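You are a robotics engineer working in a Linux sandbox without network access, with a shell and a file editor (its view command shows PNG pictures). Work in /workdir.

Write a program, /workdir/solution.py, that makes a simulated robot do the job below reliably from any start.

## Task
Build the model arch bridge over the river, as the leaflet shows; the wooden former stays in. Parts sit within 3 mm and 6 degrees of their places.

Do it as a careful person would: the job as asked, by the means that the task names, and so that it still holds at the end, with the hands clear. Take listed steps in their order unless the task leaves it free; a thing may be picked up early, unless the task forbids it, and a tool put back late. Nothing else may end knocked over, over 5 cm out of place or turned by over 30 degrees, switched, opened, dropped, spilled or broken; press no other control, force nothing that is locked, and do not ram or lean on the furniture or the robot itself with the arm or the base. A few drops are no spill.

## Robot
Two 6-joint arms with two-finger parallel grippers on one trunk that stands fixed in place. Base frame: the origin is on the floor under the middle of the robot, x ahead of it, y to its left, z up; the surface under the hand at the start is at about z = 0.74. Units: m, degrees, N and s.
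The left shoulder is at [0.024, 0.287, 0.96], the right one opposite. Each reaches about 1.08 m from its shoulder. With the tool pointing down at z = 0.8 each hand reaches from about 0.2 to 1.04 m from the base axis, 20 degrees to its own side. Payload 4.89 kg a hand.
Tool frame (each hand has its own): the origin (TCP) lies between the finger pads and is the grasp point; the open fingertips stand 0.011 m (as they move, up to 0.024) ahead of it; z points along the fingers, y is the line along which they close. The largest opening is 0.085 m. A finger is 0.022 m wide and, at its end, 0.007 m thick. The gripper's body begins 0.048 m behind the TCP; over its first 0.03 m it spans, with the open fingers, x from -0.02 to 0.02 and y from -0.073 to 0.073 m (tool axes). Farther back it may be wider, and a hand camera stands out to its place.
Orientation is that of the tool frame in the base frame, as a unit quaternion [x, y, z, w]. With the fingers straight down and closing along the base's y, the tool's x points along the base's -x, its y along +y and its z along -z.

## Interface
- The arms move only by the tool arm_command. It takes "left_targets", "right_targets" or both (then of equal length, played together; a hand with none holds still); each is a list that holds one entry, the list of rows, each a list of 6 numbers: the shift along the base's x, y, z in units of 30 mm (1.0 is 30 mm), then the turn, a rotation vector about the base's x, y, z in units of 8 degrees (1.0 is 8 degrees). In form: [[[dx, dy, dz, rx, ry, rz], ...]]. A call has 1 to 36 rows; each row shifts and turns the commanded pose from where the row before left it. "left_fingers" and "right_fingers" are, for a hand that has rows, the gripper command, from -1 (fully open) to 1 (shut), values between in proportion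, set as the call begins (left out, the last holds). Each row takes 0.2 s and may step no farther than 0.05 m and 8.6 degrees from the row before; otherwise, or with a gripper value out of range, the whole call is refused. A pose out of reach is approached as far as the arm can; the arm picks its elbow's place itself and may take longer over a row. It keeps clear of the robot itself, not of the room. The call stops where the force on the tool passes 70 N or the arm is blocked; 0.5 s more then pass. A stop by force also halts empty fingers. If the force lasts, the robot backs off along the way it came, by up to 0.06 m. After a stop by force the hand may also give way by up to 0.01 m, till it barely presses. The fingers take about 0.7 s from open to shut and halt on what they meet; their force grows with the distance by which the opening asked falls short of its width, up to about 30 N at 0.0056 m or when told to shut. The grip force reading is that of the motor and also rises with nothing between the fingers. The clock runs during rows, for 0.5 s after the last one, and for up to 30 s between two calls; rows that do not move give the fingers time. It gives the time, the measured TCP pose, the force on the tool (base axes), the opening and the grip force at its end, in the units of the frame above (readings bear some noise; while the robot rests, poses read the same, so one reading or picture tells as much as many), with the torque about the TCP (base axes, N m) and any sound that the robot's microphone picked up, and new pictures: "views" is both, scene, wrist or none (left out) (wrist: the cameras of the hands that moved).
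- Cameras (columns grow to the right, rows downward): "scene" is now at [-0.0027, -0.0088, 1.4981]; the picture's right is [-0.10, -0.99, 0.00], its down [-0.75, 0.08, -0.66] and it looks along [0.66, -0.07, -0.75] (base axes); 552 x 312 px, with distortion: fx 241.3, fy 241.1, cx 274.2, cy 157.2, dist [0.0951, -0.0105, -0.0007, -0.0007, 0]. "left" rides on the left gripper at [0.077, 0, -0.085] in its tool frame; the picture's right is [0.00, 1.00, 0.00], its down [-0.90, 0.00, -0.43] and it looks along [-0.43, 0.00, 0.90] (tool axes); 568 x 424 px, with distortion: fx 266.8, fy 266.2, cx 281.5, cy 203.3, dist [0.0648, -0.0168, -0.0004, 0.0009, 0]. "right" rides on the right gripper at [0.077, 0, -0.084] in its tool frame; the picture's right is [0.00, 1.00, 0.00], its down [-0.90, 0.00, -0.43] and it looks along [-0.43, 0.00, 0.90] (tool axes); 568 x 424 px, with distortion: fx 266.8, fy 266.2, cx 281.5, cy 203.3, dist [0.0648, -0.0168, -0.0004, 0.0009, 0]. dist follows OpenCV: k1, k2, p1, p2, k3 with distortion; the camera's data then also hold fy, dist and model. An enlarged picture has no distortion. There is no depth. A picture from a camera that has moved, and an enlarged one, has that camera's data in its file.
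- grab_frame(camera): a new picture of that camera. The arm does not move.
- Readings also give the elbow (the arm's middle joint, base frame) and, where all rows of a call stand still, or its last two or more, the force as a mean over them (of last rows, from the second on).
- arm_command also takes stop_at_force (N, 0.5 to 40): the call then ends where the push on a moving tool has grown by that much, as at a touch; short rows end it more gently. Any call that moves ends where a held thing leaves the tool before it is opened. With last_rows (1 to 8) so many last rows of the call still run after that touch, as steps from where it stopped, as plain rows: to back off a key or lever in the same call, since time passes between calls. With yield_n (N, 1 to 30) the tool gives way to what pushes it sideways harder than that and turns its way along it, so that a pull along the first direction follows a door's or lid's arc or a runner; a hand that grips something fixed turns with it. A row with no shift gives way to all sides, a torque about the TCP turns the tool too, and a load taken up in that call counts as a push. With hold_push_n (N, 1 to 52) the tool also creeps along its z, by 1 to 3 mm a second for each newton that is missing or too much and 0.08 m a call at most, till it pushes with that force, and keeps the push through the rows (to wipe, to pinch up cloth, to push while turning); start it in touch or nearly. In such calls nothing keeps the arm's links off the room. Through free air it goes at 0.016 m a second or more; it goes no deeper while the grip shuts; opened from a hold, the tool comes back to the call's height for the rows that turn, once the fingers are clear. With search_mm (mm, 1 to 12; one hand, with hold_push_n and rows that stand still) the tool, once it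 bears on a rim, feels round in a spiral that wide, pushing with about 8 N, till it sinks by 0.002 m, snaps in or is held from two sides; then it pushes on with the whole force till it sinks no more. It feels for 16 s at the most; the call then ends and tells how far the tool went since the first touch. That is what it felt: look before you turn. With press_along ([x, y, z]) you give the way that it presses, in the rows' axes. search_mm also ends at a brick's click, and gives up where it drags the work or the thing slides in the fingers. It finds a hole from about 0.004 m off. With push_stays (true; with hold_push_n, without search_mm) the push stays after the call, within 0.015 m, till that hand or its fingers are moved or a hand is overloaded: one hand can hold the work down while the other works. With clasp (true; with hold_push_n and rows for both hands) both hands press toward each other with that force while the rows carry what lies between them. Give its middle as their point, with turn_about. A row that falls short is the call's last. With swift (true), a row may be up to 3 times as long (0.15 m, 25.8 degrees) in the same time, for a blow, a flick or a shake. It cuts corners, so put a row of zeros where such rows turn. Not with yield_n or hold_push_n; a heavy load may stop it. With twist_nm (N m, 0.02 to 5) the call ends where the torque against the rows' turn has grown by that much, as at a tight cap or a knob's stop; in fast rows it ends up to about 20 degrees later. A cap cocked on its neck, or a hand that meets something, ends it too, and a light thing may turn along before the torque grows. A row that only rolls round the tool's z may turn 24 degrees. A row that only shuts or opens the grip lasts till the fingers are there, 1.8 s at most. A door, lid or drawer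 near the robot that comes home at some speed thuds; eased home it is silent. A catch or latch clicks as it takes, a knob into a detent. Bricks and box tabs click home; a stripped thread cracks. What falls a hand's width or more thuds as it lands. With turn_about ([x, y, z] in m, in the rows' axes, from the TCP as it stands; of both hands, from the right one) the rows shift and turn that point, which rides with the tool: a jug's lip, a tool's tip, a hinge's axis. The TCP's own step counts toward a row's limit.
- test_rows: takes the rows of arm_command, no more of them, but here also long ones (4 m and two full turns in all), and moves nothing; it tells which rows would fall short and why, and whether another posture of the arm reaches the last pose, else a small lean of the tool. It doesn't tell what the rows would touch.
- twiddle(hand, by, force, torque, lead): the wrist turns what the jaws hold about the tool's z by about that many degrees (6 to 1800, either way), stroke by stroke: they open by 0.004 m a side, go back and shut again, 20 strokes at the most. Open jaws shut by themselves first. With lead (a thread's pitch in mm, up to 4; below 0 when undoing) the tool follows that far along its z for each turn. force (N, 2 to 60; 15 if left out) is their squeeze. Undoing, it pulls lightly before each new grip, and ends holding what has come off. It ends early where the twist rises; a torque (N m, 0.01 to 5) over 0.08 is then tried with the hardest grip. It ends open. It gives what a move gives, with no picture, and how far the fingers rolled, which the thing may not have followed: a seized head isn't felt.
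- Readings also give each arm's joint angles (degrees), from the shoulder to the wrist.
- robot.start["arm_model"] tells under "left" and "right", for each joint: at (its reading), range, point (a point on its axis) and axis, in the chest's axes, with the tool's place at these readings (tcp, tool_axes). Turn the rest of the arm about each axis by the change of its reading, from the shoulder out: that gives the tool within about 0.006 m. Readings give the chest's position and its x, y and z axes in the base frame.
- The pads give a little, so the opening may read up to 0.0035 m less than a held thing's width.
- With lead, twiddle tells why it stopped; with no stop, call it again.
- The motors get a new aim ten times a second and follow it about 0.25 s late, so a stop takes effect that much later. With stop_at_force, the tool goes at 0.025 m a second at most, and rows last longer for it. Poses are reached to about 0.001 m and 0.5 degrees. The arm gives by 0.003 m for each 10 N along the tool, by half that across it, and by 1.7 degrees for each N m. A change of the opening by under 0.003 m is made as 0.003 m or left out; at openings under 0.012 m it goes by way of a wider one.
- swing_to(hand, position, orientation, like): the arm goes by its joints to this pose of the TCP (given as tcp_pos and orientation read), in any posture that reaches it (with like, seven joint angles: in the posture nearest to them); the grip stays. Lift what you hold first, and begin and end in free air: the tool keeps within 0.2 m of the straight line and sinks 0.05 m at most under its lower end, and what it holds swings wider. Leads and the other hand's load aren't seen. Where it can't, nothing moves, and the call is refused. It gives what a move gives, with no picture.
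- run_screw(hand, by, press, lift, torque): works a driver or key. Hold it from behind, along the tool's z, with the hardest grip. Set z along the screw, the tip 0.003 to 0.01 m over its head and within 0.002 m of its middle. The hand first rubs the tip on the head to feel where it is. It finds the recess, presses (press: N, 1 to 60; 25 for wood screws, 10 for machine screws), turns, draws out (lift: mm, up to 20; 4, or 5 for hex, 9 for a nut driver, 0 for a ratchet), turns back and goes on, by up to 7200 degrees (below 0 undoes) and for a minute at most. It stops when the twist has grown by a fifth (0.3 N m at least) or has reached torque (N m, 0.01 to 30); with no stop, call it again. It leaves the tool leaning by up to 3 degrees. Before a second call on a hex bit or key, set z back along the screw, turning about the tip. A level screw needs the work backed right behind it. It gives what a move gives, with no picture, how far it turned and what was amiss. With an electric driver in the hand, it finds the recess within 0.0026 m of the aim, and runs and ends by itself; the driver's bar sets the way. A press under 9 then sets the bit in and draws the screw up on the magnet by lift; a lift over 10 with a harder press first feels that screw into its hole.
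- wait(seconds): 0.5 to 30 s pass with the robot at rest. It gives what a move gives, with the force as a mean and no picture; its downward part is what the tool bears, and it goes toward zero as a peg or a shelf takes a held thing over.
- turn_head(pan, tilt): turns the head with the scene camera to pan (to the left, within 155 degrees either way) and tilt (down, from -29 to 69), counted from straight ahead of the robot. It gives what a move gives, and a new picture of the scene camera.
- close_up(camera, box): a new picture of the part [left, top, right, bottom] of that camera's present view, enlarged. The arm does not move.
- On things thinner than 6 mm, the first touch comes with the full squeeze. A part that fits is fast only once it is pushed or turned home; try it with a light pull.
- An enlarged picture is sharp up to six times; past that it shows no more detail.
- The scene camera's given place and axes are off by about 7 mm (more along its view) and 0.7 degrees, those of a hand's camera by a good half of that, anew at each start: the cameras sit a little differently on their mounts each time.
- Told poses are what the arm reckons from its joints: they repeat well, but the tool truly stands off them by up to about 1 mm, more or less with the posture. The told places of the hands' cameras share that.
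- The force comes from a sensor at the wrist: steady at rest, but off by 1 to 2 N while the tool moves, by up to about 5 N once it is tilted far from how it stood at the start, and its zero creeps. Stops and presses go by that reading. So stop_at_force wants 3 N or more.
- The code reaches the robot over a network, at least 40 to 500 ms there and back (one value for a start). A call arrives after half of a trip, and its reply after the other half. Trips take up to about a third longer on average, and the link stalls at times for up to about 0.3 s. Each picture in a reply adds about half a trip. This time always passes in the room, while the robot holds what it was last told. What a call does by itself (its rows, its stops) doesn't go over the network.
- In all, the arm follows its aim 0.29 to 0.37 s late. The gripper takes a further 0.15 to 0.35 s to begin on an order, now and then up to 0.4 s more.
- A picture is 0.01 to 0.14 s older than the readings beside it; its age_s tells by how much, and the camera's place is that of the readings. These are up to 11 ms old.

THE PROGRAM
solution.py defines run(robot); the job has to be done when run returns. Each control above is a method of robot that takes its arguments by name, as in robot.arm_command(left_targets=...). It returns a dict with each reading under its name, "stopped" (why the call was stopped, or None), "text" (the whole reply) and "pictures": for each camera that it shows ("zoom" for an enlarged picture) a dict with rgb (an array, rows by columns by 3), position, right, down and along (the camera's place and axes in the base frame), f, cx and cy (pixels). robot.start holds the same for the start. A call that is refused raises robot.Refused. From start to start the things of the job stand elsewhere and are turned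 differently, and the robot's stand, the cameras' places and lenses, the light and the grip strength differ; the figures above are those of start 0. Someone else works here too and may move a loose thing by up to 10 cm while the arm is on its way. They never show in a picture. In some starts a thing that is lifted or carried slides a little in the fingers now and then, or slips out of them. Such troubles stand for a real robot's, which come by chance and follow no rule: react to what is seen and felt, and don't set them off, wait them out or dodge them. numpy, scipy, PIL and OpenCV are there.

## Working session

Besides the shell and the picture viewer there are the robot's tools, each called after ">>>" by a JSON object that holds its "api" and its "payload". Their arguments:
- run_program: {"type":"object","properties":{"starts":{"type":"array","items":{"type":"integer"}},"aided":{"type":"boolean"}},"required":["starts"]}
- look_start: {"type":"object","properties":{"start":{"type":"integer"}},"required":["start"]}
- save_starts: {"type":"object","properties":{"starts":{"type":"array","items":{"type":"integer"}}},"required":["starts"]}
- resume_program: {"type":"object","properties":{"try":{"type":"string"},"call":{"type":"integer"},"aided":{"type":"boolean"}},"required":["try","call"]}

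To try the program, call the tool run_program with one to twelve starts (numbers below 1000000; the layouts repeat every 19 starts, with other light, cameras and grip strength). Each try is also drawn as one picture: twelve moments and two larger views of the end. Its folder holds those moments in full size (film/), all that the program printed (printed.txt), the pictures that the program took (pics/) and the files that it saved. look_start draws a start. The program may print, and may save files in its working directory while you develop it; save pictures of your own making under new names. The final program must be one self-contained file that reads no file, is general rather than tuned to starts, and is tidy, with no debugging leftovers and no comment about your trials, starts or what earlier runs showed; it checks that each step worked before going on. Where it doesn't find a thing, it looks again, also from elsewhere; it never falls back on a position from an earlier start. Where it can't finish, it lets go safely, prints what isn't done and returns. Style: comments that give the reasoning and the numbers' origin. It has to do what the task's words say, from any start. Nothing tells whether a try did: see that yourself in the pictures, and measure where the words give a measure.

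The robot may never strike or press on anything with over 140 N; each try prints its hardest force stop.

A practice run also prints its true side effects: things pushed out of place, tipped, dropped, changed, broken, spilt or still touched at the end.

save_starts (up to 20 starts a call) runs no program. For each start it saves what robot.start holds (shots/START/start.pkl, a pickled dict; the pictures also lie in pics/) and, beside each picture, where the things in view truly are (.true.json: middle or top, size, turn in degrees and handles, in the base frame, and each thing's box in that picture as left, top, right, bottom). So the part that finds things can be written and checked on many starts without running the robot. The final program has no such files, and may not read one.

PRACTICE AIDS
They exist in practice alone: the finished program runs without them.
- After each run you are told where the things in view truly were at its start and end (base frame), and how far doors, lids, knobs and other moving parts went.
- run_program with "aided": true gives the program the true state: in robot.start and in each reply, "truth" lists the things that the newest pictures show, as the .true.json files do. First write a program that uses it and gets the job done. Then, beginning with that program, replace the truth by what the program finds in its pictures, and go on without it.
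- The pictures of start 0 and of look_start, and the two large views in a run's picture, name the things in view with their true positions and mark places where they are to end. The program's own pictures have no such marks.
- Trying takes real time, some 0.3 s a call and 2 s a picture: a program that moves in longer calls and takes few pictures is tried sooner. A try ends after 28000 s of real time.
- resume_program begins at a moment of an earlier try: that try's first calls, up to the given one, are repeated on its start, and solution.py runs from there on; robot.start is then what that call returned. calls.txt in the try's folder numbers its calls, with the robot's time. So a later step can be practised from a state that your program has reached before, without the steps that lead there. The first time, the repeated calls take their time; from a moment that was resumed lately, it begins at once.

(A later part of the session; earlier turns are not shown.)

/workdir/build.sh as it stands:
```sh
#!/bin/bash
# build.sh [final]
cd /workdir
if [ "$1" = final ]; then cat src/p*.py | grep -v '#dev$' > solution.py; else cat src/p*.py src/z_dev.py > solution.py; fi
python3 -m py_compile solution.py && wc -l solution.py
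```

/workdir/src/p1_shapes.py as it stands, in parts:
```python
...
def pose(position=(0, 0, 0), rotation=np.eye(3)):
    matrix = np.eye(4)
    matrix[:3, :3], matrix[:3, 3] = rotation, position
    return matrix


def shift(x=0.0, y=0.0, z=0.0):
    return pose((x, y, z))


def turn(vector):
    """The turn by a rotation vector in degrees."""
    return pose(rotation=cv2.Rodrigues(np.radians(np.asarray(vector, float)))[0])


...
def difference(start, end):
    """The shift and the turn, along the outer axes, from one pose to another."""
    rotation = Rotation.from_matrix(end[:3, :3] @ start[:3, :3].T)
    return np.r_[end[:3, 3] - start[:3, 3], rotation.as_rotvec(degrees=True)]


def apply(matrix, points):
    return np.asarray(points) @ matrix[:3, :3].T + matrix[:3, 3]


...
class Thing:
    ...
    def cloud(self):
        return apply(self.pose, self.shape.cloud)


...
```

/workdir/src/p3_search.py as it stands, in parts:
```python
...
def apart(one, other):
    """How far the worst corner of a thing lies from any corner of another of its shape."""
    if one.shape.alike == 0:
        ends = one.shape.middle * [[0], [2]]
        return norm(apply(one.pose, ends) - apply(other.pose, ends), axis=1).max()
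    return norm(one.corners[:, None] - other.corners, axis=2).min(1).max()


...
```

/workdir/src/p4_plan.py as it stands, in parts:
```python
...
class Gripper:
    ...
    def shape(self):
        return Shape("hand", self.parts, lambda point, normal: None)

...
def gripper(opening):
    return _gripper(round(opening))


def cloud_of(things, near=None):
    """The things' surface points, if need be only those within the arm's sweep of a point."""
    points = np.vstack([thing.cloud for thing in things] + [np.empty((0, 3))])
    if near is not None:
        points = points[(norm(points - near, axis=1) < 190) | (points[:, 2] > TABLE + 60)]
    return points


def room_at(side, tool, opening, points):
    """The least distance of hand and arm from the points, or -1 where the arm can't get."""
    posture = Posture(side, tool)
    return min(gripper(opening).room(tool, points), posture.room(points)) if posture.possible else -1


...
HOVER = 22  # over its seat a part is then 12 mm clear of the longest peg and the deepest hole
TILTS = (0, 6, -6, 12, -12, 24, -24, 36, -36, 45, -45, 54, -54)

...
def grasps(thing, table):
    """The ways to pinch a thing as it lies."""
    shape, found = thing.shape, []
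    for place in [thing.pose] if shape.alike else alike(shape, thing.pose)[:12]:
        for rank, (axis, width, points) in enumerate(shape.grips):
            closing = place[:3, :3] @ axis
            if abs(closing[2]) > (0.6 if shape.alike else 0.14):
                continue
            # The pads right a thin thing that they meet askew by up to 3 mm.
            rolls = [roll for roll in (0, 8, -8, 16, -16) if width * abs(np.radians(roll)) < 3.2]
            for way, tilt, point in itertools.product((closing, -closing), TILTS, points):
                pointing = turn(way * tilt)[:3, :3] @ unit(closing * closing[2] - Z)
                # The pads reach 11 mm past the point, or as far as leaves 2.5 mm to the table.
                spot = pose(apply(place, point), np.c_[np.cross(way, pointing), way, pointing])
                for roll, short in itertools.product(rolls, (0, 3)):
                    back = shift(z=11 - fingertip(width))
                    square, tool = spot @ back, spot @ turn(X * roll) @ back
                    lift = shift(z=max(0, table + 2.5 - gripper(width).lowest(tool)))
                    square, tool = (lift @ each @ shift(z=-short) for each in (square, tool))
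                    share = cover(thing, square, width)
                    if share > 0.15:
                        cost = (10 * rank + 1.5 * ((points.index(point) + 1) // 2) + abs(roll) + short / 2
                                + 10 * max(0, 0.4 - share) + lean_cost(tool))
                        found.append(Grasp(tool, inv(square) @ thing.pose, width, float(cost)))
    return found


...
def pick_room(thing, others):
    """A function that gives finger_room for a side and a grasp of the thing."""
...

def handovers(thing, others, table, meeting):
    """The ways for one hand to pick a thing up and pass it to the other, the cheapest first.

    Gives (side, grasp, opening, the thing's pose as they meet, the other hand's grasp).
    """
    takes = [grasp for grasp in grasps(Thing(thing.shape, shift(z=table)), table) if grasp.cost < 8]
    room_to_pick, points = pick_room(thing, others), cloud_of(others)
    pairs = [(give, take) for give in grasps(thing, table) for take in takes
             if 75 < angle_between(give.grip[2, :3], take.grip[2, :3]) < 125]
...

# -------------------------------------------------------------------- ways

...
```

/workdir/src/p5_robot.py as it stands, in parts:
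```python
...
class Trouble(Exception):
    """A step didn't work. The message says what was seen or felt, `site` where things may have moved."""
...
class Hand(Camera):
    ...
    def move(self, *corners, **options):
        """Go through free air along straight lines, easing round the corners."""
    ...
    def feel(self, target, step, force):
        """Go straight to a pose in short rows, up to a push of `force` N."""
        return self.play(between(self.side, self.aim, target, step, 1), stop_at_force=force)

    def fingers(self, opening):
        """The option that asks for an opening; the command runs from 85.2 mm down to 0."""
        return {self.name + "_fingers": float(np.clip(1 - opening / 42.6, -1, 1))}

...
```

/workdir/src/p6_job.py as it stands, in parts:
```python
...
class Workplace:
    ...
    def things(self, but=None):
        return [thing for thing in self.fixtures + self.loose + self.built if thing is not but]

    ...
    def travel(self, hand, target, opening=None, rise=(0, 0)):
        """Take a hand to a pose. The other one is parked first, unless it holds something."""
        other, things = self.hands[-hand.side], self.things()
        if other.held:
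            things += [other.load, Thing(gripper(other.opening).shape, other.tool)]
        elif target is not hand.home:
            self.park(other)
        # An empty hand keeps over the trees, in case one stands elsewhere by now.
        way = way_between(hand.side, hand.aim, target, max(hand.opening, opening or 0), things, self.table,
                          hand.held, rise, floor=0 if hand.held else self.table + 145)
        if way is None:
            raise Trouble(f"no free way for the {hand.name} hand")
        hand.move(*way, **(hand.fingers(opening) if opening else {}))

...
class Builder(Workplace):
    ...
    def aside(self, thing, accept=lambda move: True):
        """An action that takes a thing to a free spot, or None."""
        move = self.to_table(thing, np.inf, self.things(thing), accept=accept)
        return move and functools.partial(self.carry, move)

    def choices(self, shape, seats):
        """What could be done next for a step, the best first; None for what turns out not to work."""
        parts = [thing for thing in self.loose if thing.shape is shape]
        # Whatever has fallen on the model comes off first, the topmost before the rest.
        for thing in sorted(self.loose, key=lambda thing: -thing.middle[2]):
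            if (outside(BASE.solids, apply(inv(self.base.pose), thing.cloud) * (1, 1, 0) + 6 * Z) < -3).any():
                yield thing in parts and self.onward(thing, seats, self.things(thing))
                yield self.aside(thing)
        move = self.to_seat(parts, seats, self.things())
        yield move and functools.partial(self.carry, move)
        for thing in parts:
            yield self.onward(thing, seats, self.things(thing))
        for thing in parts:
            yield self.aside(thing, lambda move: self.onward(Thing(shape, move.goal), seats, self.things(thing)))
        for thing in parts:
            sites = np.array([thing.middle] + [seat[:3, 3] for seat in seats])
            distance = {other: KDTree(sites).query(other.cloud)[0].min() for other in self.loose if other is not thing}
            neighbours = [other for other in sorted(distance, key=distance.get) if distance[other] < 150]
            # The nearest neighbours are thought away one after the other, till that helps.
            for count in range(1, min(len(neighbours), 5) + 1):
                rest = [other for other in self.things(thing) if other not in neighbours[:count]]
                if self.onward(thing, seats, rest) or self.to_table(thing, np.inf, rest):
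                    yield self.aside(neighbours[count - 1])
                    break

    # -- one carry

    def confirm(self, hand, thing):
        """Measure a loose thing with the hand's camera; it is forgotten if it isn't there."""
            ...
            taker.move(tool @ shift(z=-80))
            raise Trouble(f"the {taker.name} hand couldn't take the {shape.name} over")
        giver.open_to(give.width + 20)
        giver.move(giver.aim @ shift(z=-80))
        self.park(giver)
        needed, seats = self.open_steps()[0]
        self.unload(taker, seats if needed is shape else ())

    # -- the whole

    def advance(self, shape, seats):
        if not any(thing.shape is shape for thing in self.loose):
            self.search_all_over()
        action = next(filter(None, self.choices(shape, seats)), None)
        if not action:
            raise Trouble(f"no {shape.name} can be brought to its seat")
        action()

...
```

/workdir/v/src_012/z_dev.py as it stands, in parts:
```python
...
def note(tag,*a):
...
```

View /workdir/v/o.png

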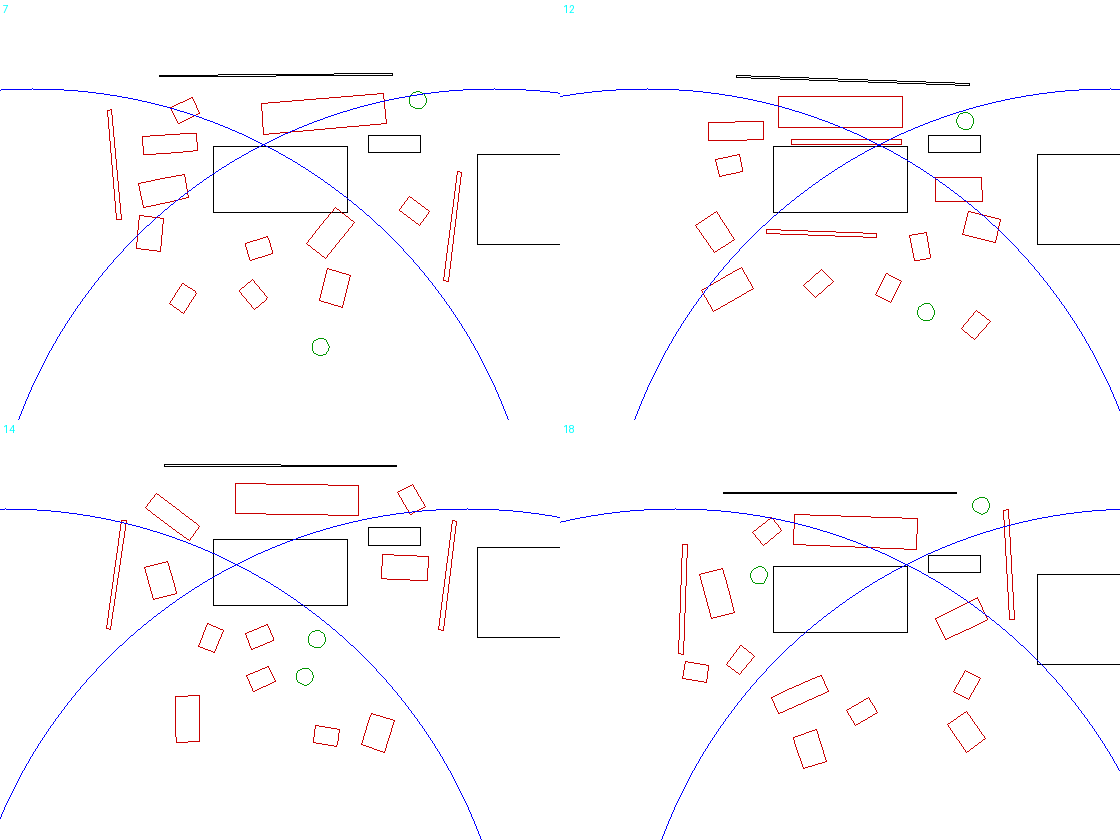

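```bash
cd /workdir && python3 - <<'E'
p='src/p4_plan.py';s=open(p).read()
s=s.replace("TILTS = (0, 6, -6, 12, -12, 24, -24, 36, -36, 45, -45, 54, -54)","TILTS = (-54, -45, -34, -24, -17, -12, -8, -4, 0, 4, 8, 12, 17, 24, 34, 45, 54)")
s=s.replace("itertools.product(rolls, (0, 3)):","itertools.product(rolls, (0, 3, 7)):").replace("abs(roll) + short / 2","abs(roll) + short ** 2 / 7")
s=s.replace('''# -------------------------------------------------------------------- ways''','''def drags(thing, others, table):
    """The ways to slide a thing under the shut fingertips to where it can be picked up.

    Gives (cost, side, the tool as it touches, the slide).
    """
    tops = apply(thing.pose, thing.shape.spots[thing.shape.normals @ thing.pose[2, :3] > 0.95])
    if not len(tops):
        return
    touch, points, tools = tops[norm((tops - thing.middle)[:, :2], axis=1).argmin()], cloud_of(others), []
    for tilt, heading in itertools.product((0, 15, 30, -15, -30), range(0, 360, 30)):
        tool = turn(Z * heading) @ turn(Y * (180 + tilt))
        tips = apply(tool, gripper(0).corners)
        tools.append(shift(*touch - tips[tips[:, 2] < tips[:, 2].min() + 0.1].mean(0)) @ tool)
    beside, outline = KDTree(points[points[:, 2] < touch[2] + 5, :2]), thing.cloud[::3, :2]
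    gap = min(beside.query(outline)[0].min(), 8)
    for heading in range(0, 360, 30):
        for length in (10, 20, 30, 45, 60, 80, 100):
            slide = turn(Z * heading)[:3, 0] * length
            if beside.query(outline + slide[:2])[0].min() < gap - 1:
                break
            moved = Thing(thing.shape, shift(*slide) @ thing.pose)
            room = pick_room(moved, others)
            picks = [grasp.cost + room(side, grasp)[0] for grasp in grasps(moved, table) for side in (1, -1)
                     if grasp.cost < 12 and room(side, grasp)]
            usable = ((side, tool) for tool in tools for side in (1, -1) if all(
                room_at(side, shift(*offset) @ tool, 0, points) > 6 for offset in (30 * Z, 0 * Z, slide / 2, slide)))
            choice = picks and next(usable, None)
            if choice:
                yield min(picks) + length / 30, *choice, slide


# -------------------------------------------------------------------- ways''')
open(p,'w').write(s)
p='src/p6_job.py';s=open(p).read()
s=s.replace("hand.move(*way, **(hand.fingers(opening) if opening else {}))","hand.move(*way, **({} if opening is None else hand.fingers(opening)))")
s=s.replace('''                    yield self.aside(neighbours[count - 1])
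                    break
''','''                    yield self.aside(neighbours[count - 1])
                    break
        for thing in parts:
            best = min(drags(thing, self.things(thing), self.table), key=lambda way: way[0], default=None)
            yield best and functools.partial(self.drag, thing, *best[1:])
''')
s=s.replace('''    # -- the whole
''','''    def drag(self, thing, side, tool, slide):
        """Slide a thing over the table with the rubber of the shut fingertips."""
        hand, before = self.hands[side], Thing(thing.shape, thing.pose)
        note("drag", thing.shape.name, hand.name, tool[:3, 3], tool[:3, 2], slide)  #dev
        self.travel(hand, shift(z=30) @ tool, 0)
        self.confirm(hand, thing)
        if apart(before, thing) > 5:
            raise Trouble(f"the {thing.shape.name} lies a little elsewhere")
        hand.move(shift(z=8) @ tool)
        free = hand.force
        hand.feel(shift(z=-2) @ tool, 0.7, 8)
        note("press", hand.force - free, difference(tool, hand.tool))  #dev
        hand.feel(shift(*slide) @ hand.aim, 4, 20)
        note("dragged", hand.force - free, difference(tool, hand.tool))  #dev
        hand.move(shift(z=30) @ hand.aim)
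        thing.pose = shift(*slide) @ thing.pose
        self.confirm(hand, thing)

    # -- the whole
''')
open(p,'w').write(s)
E
(timeout 570 python3 t13.py 12 7 4 > o1.txt 2>&1 &  timeout 570 python3 t13.py 14 18 6 > o2.txt 2>&1; wait); cat o1.txt o2.txt
```

```text
12 64s deck:L16/t17,17(2s) para:L13/t8,0(28s) para:L36/t8,0(13s)
7 26s span:T0>0(0s)
4 28s arch:L18/t8,16(2s)
14 83s form:R15/t45,45(0s) deck:DRAG(8s) deck:R20/t34,34(1s) para:L18/t12,12(4s) tree:R8/t0,0(28s) tree:L27/t8,8(25s)
18 43s tree:T0>0(12s)
6 42s 
```

```bash
cd /workdir && ./build.sh && cat > lg.sh <<'E'
#!/bin/bash
# lg.sh run : the noteworthy lines of each start's log
for d in /workdir/runs/$1*; do echo "== $(basename $d)"; python3 - $d <<'P'
import sys,re
L=open(sys.argv[1]+'/log.txt').read().split('\n')
num=lambda s:[float(x) for x in re.findall(r'-?\d+\.?\d*',s)]
for l in L:
    w=l.split('] ',1)[-1];t=w.split(' ')[0];show=t in('TROUBLE','CRASH','missing','handover','drag','press','dragged','taking','end','stopped','INJECT','askew') or (l and not l.startswith('['))
    if t=='mounts': show=num(w)[19]<.9
    if t=='over':
        n=num(w);show=max(map(abs,n[1:4]))>2.5 or max(map(abs,n[4:7]))>3 or n[-2]<.8
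    if t=='confirm': n=num(w);show=n[1]<.5 or n[2]<.65 or max(map(abs,n[3:5]))>2.5
    if t=='placed': n=num(w);show=n[1]<.75 or max(map(abs,n[2:5]))>2 or max(map(abs,n[5:7]))>3
    if t=='seat': n=num(w);show=abs(n[2])>1.5 or n[8]<2
    if t=='recheck': n=num(w);show=n[0]<.5 and n[1]>.3
    if t=='move':
        n=num(w);show=n[3]>0 or n[4]>14 or n[7]<742
    if show: print(re.sub(r' +',' ',l)[:int(__import__('os').environ.get('W',170))])
P
done
E
chmod +x lg.sh
```

```text
1898 solution.py
```

>>> {"api": "run_program", "payload": {"starts": [14,12,5,1], "aided": true}}

```text
start 14: the program ran to its end; ended at 56 s after 15 calls; force stops 0; side effects: none; picture: runs/014_start14/film.png
truly, at the start (base frame, m): brick abutment middle [0.853, 0.138, 0.765], turned 15.0 degrees; curved brick spandrel middle [0.601, 0.089, 0.763], turned 1.0 degrees; brick abutment middle [0.576, -0.257, 0.765], turned 162.0 degrees; curved brick spandrel middle [0.876, -0.306, 0.763], turned -92.0 degrees; wooden arch former middle [0.968, 0.116, 0.77], turned -127.0 degrees; brick arch segment middle [0.748, 0.046, 0.749], turned -111.0 degrees; brick arch segment middle [0.75, -0.042, 0.749], turned 22.0 degrees; brick arch segment middle [0.674, -0.044, 0.749], turned 24.0 degrees; brick arch segment middle [0.57, -0.163, 0.749], turned -8.0 degrees; keystone middle [1.0, -0.318, 0.749], turned 120.0 degrees; road deck middle [1.0, -0.11, 0.746], turned -91.0 degrees; parapet wall middle [0.863, 0.219, 0.751], turned -8.0 degrees; parapet wall middle [0.862, -0.384, 0.751], turned -7.0 degrees; model poplar tree middle [0.746, -0.146, 0.791], turned 136.0 degrees; model poplar tree middle [0.678, -0.124, 0.791], turned -91.0 degrees; plastered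 partition middle [0.761, -0.483, 0.79], turned -90.0 degrees
truly, at the end (base frame, m): brick abutment middle [0.853, 0.138, 0.765], turned 15.0 degrees; curved brick spandrel middle [0.601, 0.089, 0.763], turned 1.0 degrees; brick abutment middle [0.576, -0.257, 0.765], turned 162.0 degrees; curved brick spandrel middle [0.876, -0.306, 0.763], turned -92.0 degrees; wooden arch former middle [0.968, 0.116, 0.77], turned -127.0 degrees; brick arch segment middle [0.748, 0.046, 0.749], turned -111.0 degrees; brick arch segment middle [0.75, -0.042, 0.749], turned 22.0 degrees; brick arch segment middle [0.674, -0.044, 0.749], turned 24.0 degrees; brick arch segment middle [0.57, -0.163, 0.749], turned -8.0 degrees; keystone middle [1.0, -0.318, 0.749], turned 120.0 degrees; road deck middle [1.0, -0.11, 0.746], turned -91.0 degrees; parapet wall middle [0.863, 0.219, 0.751], turned -8.0 degrees; parapet wall middle [0.862, -0.384, 0.751], turned -7.0 degrees; model poplar tree middle [0.746, -0.146, 0.791], turned 136.0 degrees; model poplar tree middle [0.678, -0.124, 0.791], turned -91.0 degrees; bridge leaflet middle [1.149, -0.08, 0.873], turned -90.0 degrees
CRASH g)))
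    ~~~~~~~~~^^^^^^^^^^^^^^^^^^^^^^^^^^^^^^^^^^^^^^^^^^^^^^^^^^^^^^^^^^^^
  File "solution.py", line 1293, in move
    raise Trouble(stopped or f"the {self.name} arm fell short by {miss.round(1)}", self.tool[:3, 3])
<run_path>.Trouble: the left arm fell short by [ 2.   1.3  2.  -0.1  0.1  0.2]

start 12: the program ran to its end; ended at 912 s after 299 calls; force stops 0; side effects: ab tree0 is still touched; picture: runs/014_start12/film.png
truly, at the start (base frame, m): brick abutment middle [0.722, 0.298, 0.765], turned -147.0 degrees; curved brick spandrel middle [0.618, 0.275, 0.763], turned 120.0 degrees; brick abutment middle [0.732, -0.187, 0.765], turned -104.0 degrees; curved brick spandrel middle [0.8, -0.145, 0.763], turned 91.0 degrees; wooden arch former middle [0.906, 0.26, 0.77], turned 91.0 degrees; brick arch segment middle [0.629, 0.11, 0.749], turned -138.0 degrees; brick arch segment middle [0.553, -0.176, 0.749], turned 50.0 degrees; brick arch segment middle [0.844, 0.272, 0.749], turned -168.0 degrees; brick arch segment middle [0.621, -0.017, 0.749], turned 62.0 degrees; keystone middle [0.696, -0.075, 0.749], turned 100.0 degrees; road deck middle [0.941, 0.07, 0.746], turned -90.0 degrees; parapet wall middle [0.72, 0.104, 0.751], turned 88.0 degrees; parapet wall middle [0.886, 0.059, 0.751], turned -90.0 degrees; model poplar tree middle [0.924, -0.157, 0.791], turned 136.0 degrees; model poplar tree middle [0.577, -0.086, 0.791], turned -1.0 degrees; plastered partition middle [0.711, -0.333, 0.79], turned -90.0 degrees
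truly, at the end (base frame, m): brick abutment middle [0.806, -0.01, 0.773], turned -90.0 degrees; curved brick spandrel middle [0.806, 0.138, 0.815], turned 90.0 degrees; brick abutment middle [0.805, 0.15, 0.773], turned 90.0 degrees; curved brick spandrel middle [0.806, 0.002, 0.815], turned -90.0 degrees; wooden arch former middle [0.806, 0.07, 0.78], turned 90.0 degrees; brick arch segment middle [0.806, 0.043, 0.813], turned 90.0 degrees; brick arch segment middle [0.807, 0.021, 0.797], turned -90.0 degrees; brick arch segment middle [0.806, 0.118, 0.797], turned -90.0 degrees; brick arch segment middle [0.806, 0.097, 0.813], turned -90.0 degrees; keystone middle [0.806, 0.07, 0.819], turned -90.0 degrees; road deck middle [0.807, 0.07, 0.834], turned 90.0 degrees; parapet wall middle [0.827, 0.07, 0.846], turned -90.0 degrees; parapet wall middle [0.787, 0.078, 0.849], turned 90.0 degrees; model poplar tree middle [0.4, -0.58, 1.06], turned 129.0 degrees; model poplar tree middle [0.865, 0.164, 0.795], turned 168.0 degrees
the arch segment lies a little elsewhere
the tree doesn't look right in its seat
the tree has slid too far in the fingers to be seated
no place to put the tree down
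no place to put the tree down
no place to put the tree down
no place to put the tree down
no place to put the tree down
no place to put the tree down
no place to put the tree down

start 5: the program ran to its end; ended at 827 s after 303 calls; force stops 0; side effects: none; picture: runs/014_start5/film.png
truly, at the start (base frame, m): brick abutment middle [0.719, 0.262, 0.765], turned 16.0 degrees; curved brick spandrel middle [0.819, 0.219, 0.763], turned 87.0 degrees; brick abutment middle [0.616, -0.204, 0.765], turned -155.0 degrees; curved brick spandrel middle [0.806, -0.203, 0.763], turned 70.0 degrees; wooden arch former middle [0.889, 0.212, 0.77], turned -86.0 degrees; brick arch segment middle [0.958, 0.235, 0.749], turned -26.0 degrees; brick arch segment middle [0.689, -0.113, 0.749], turned 152.0 degrees; brick arch segment middle [0.575, 0.203, 0.749], turned 87.0 degrees; brick arch segment middle [0.734, -0.032, 0.749], turned -10.0 degrees; keystone middle [0.663, 0.097, 0.749], turned 93.0 degrees; road deck middle [0.937, 0.026, 0.746], turned -94.0 degrees; parapet wall middle [0.904, 0.307, 0.751], turned 6.0 degrees; parapet wall middle [0.98, -0.252, 0.751], turned 17.0 degrees; model poplar tree middle [0.735, 0.094, 0.791], turned 157.0 degrees; model poplar tree middle [0.615, 0.038, 0.791], turned 67.0 degrees; plastered partition middle [0.711, -0.383, 0.79], turned -90.0 degrees
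truly, at the end (base frame, m): brick abutment middle [0.806, 0.1, 0.773], turned 90.0 degrees; curved brick spandrel middle [0.806, 0.089, 0.815], turned 90.0 degrees; brick abutment middle [0.806, -0.06, 0.773], turned -90.0 degrees; curved brick spandrel middle [0.806, -0.048, 0.815], turned -91.0 degrees; wooden arch former middle [0.806, 0.02, 0.78], turned -90.0 degrees; brick arch segment middle [0.806, 0.068, 0.797], turned 90.0 degrees; brick arch segment middle [0.807, 0.047, 0.813], turned -90.0 degrees; brick arch segment middle [0.807, -0.007, 0.813], turned -90.0 degrees; brick arch segment middle [0.806, -0.029, 0.797], turned -90.0 degrees; keystone middle [0.807, 0.02, 0.819], turned 90.0 degrees; road deck middle [0.805, 0.02, 0.834], turned -90.0 degrees; parapet wall middle [0.786, 0.02, 0.846], turned 90.0 degrees; parapet wall middle [0.825, 0.02, 0.846], turned 90.0 degrees; model poplar tree middle [0.735, 0.094, 0.791], turned 157.0 degrees; model poplar tree middle [0.859, -0.072, 0.795], turned 110.0 degrees; bridge leaflet middle [1.099, 0.02, 0.873], turned -90.0 degrees
the abutment is no longer in the fingers
the arch segment isn't where it was thought to be
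CRASH )+1;_N['clock']=r.get('clock',_N.get('clock'))
           ~~~~~~~~~~~~^^
Refused: row 29 steps farther than a row can; nothing moved

start 1: the program ran to its end; ended at 784 s after 295 calls; force stops 0; side effects: none; picture: runs/014_start1/film.png
truly, at the start (base frame, m): brick abutment middle [0.61, 0.156, 0.765], turned 146.0 degrees; curved brick spandrel middle [0.767, 0.154, 0.763], turned 5.0 degrees; brick abutment middle [0.441, -0.334, 0.765], turned 38.0 degrees; curved brick spandrel middle [0.673, -0.265, 0.763], turned 105.0 degrees; wooden arch former middle [0.74, 0.221, 0.77], turned 6.0 degrees; brick arch segment middle [0.448, -0.159, 0.749], turned 133.0 degrees; brick arch segment middle [0.542, -0.059, 0.749], turned 10.0 degrees; brick arch segment middle [0.529, 0.122, 0.749], turned 105.0 degrees; brick arch segment middle [0.479, -0.01, 0.749], turned 98.0 degrees; keystone middle [0.549, -0.177, 0.749], turned 37.0 degrees; road deck middle [0.784, -0.018, 0.746], turned -86.0 degrees; parapet wall middle [0.683, 0.267, 0.751], turned 3.0 degrees; parapet wall middle [0.778, -0.363, 0.751], turned 179.0 degrees; model poplar tree middle [0.592, -0.243, 0.791], turned 99.0 degrees; model poplar tree middle [0.797, -0.218, 0.791], turned -81.0 degrees; brick gable middle [0.63, -0.433, 0.79], turned -90.0 degrees
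truly, at the end (base frame, m): brick abutment middle [0.655, -0.11, 0.773], turned -90.0 degrees; curved brick spandrel middle [0.656, 0.038, 0.815], turned 90.0 degrees; brick abutment middle [0.656, 0.05, 0.773], turned 90.0 degrees; curved brick spandrel middle [0.656, -0.099, 0.815], turned -90.0 degrees; wooden arch former middle [0.656, -0.03, 0.78], turned -90.0 degrees; brick arch segment middle [0.655, -0.004, 0.813], turned -90.0 degrees; brick arch segment middle [0.654, -0.079, 0.797], turned -90.0 degrees; brick arch segment middle [0.656, 0.018, 0.797], turned -90.0 degrees; brick arch segment middle [0.655, -0.057, 0.813], turned 90.0 degrees; keystone middle [0.656, -0.03, 0.819], turned 90.0 degrees; road deck middle [0.656, -0.031, 0.834], turned 90.0 degrees; parapet wall middle [0.635, -0.031, 0.846], turned -90.0 degrees; parapet wall middle [0.675, -0.03, 0.846], turned 90.0 degrees; model poplar tree middle [0.71, -0.122, 0.795], turned -171.0 degrees; model poplar tree middle [0.71, 0.062, 0.795], turned -147.0 degrees; door panel middle [0.561, -0.523, 0.775], turned -90.0 degrees
the former lies a little elsewhere
```

```bash
cd /workdir && ./lg.sh 014
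```

```text
== 014_start1
[71 217s 195r] over #20 [-0.24 0.37 6.06 0.11 1.46 0.13] [-0.57 -0.02 0.18 0.02 0.07 -0.03 0.05] 0.92 0.91 0.91 3
[79 236s 210r] confirm #23 0.83 0.99 [-0.69 2.62 3.02]
[79 236s 210r] TROUBLE the former lies a little elsewhere
[131 352s 316r] over #37 [-0.49 0.6 2.82 -0.2 -0.64 0.07] [ 0.41 -0.31 0.13 -0.3 -0.22 -0.06 -0.04] 0.89 0.93 0.95 0
[137 364s 326r] placed #39 1.00 [-0.09 -0.06 2.01] [1.11 0.19 0.08]
[206 540s 490r] over #57 [0.45 0.07 6.93 0.16 0.07 0.13] [ 0.06 0.08 0.29 0.05 -0.04 0.24 0.75] 0.89 0.95 0.96 3
[271 740s 678r] stopped right stopped in row 17 (right hand): the force on the tool changed by as mu [0.5 0.5 0.8] [709.42 63.2 823.03] 29.10
[271 740s 678r] seat [-0.73 1.37 9.44 0.07 0.18 0.16] [-0.3 0.1 0.8]
[295 784s 713r] recheck abutment True 0.48 0.46 [np.float64(2.1), np.float64(0.0), np.float64(0.8)]
[295 784s 713r] recheck spandrel True 0.38 0.31 [np.float64(0.0), np.float64(1.9), np.float64(0.5)]
[295 784s 713r] end 15
== 014_start12
[120 349s 303r] placed #34 1.00 [ 0.03 -0.03 0.76] [-3.39 0.73 -0.35]
[122 354s 306r] TROUBLE the arch segment lies a little elsewhere
[199 543s 477r] move deck left [940.65 69.18 747.19] 0 18.38 to [805.46 69.65 829.75] [-0. -0.29 -0.96] [ 0. 0.29 -0.96] 61 69
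[233 670s 636r] move parapet left [886.18 58.33 752.2 ] 0 34.93 to [785.46 69.69 836.65] [-0.14 -0.07 -0.99] [ 0. 0.07 -1. ] 22.50 22.50
[242 714s 669r] over #65 [ 6.54 -0.2 -0.15 0.4 -0.65 -0.01] [ 1.75 -0.13 -0.23 -0.23 -0.56 0.18 -0.07] 0.85 0.73 0.73 44
[244 723s 678r] stopped left stopped in row 24 (left hand): the force on the tool changed by as muc [0.5 0. 0.7] [786.68 14.04 879.87] 8.80
[244 723s 678r] seat [-0.29 -0.42 3.78 0.3 0.01 -0.07] [0.3 0.4 0.9]
[247 724s 683r] over #67 [-6.33 -0.14 0.17 0.28 0.55 0.46] [ 1.04 -0.14 0.04 0.09 -0.6 0.16 0.1 ] 0.89 0.79 0.79 44
[249 734s 695r] stopped left stopped in row 24 (left hand): the force on the tool changed by as muc [0.4 0.1 1.6] [787.18 7.34 879.67] 8.80
[249 734s 695r] seat [ 0.07 -0.4 4.1 0.15 0.12 0.46] [0. 0.3 1.4]
[252 735s 701r] over #69 [ 6.78 -0.15 -0.4 0.08 -0.87 -0.42] [ 1.73 -0.41 -0.43 -0.18 -0.55 0.18 0.03] 0.86 0.77 0.79 44
[258 750s 719r] placed #71 0.90 [ 2.12 -0.43 0.58] [-1.44 -0.27 0.15]
[273 802s 776r] placed #75 0.84 [ 3.22 1.94 -0.68] [ 2.2 -5.44 0.51]
[273 802s 776r] TROUBLE the tree doesn't look right in its seat
[289 834s 802r] recheck spandrel True 0.38 0.35 [np.float64(0.0), np.float64(0.0), np.float64(1.6)]
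[289 834s 803r] recheck tree True 0.34 1.99 [np.float64(1.6), np.float64(2.7), np.float64(0.8)]
[297 872s 845r] TROUBLE the tree has slid too far in the fingers to be seated
[297 872s 884r] TROUBLE no place to put the tree down
[297 872s 923r] TROUBLE no place to put the tree down
[297 872s 964r] TROUBLE no place to put the tree down
[297 872s 1007r] TROUBLE no place to put the tree down
[297 872s 1047r] TROUBLE no place to put the tree down
[297 872s 1089r] TROUBLE no place to put the tree down
[297 872s 1132r] TROUBLE no place to put the tree down
[299 912s 1196r] end 14
== 014_start14
[15 56s 42r] CRASH Traceback (most recent call last):
 File "solution.py", line 1888, in run
 try: _run(Spy())
 ~~~~^^^^^^^
 File "solution.py", line 1869, in run
 builder.build()
 ~~~~~~~~~~~~~^^
 File "solution.py", line 1838, in build
 self.calibrate()
 ~~~~~~~~~~~~~~^^
 File "solution.py", line 1409, in calibrate
 if self.view_from(hand, self.base.middle, distance, heading * hand.side, leans):
 ~~~~~~~~~~~~~~^^^^^^^^^^^^^^^^^^^^^^^^^^^^^^^^^^^^^^^^^^^^^^^^^^^^^^^^^^^^^^
 File "solution.py", line 1382, in view_from
 self.travel(hand, tool, 85)
 ~~~~~~~~~~~^^^^^^^^^^^^^^^^
 File "solution.py", line 1368, in travel
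 hand.move(*way, **({} if opening is None else hand.fingers(opening)))
 ~~~~~~~~~^^^^^^^^^^^^^^^^^^^^^^^^^^^^^^^^^^^^^^^^^^^^^^^^^^^^^^^^^^^^
 File "solution.py", line 1293, in move
 raise Trouble(stopped or f"the {self.name} arm fell short by {miss.round(1)}", self.tool[:3, 3])
<run_path>.Trouble: the left arm fell short by [ 2. 1.3 2. -0.1 0.1 0.2]
== 014_start5
[66 222s 198r] stopped left stopped in row 6 (left hand): the held thing left the tool; the comman [ 0.4 0.8 -0.5] [737.53 268.32 863.32] 9.60
[66 222s 198r] TROUBLE the abutment is no longer in the fingers
[84 251s 229r] missing #23 abutment 0.78 [722. 264. 766.]; [0]
[162 466s 405r] confirm #44 0.02 0.21 [0.23 2.69 3.62]
[162 466s 405r] TROUBLE the arch segment isn't where it was thought to be
[179 501s 434r] missing #48 arch segm 0.82 [709. -53. 749.]; [0]
[189 537s 463r] stopped left stopped in row 23 (left hand): the force on the tool changed by as muc [1.9 0.3 0.5] [806.63 53.22 833.62] 43.20
[189 537s 463r] seat [ 0.62 0.24 4.04 -0.3 -0.1 -0.09] [ 0.3 -1.1 1.8]
[192 538s 466r] over #52 [-1.45 0.16 3.57 0.14 -0.92 -0.05] [-0.15 -0.05 0.67 0.1 -0.08 -0.1 0.44] 0.86 0.91 0.95 0
[221 599s 523r] over #60 [ 0.34 0.8 3.11 0.1 2.44 -0.12] [ 1.27 0. 0.13 0.03 0.16 -0.13 0.66] 0.81 0.71 0.89 44
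[302 821s 749r] CRASH Traceback (most recent call last):
 File "solution.py", line 1888, in run
 try: _run(Spy())
 ~~~~^^^^^^^
 File "solution.py", line 1869, in run
 builder.build()
 ~~~~~~~~~~~~~^^
 File "solution.py", line 1852, in build
 self.advance(*self.open_steps()[0])
 ~~~~~~~~~~~~^^^^^^^^^^^^^^^^^^^^^^^
 File "solution.py", line 1834, in advance
 action()
 ~~~~~~^^
 File "solution.py", line 1769, in carry
 self.pick(hand, move.thing, move.grasp, move.opening)
 ~~~~~~~~~^^^^^^^^^^^^^^^^^^^^^^^^^^^^^^^^^^^^^^^^^^^^
 File "solution.py", line 1655, in pick
 self.travel(hand, raised(grasp.tool, lift), opening)
 ~~~~~~~~~~~^^^^^^^^^^^^^^^^^^^^^^^^^^^^^^^^^^^^^^^^^
 File "solution.py", line 1362, in travel
 self.park(other)
 ~~~~~~~~~^^^^^^^
 File "solution.py", line 1373, in park
 self.travel(hand, hand.home)
 ~~~~~~~~~~~^^^^^^^^^^^^^^^^^
 File "solution.py", line 1368, in travel
 hand.move(*way, **({} if opening is None else hand.fingers(opening)))
 ~~~~~~~~~^^^^^^^^^^^^^^^^^^^^^^^^^^^^^^^^^^^^^^^^^^^^^^^^^^^^^^^^^^^^
 File "solution.py", line 1289, in move
 stopped = self.play(poses, **options)
 File "solution.py", line 1270, in play
 self.reply = self.robot.arm_command(**{self.name + "_targets": [rows]}, **options)
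 ~~~~~~~~~~~~~~~~~~~~~~^^^^^^^^^^^^^^^^^^^^^^^^^^^^^^^^^^^^^^^^^^^^^^^
 File "solution.py", line 1884, in f
 r=a(**k);_N['calls']=_N.get('calls',0)+1;_N['clock']=r.get('clock',_N.get('clock'))
 ~~~~~~~~~~~~^^
Refused: row 29 steps farther than a row can; nothing moved
```

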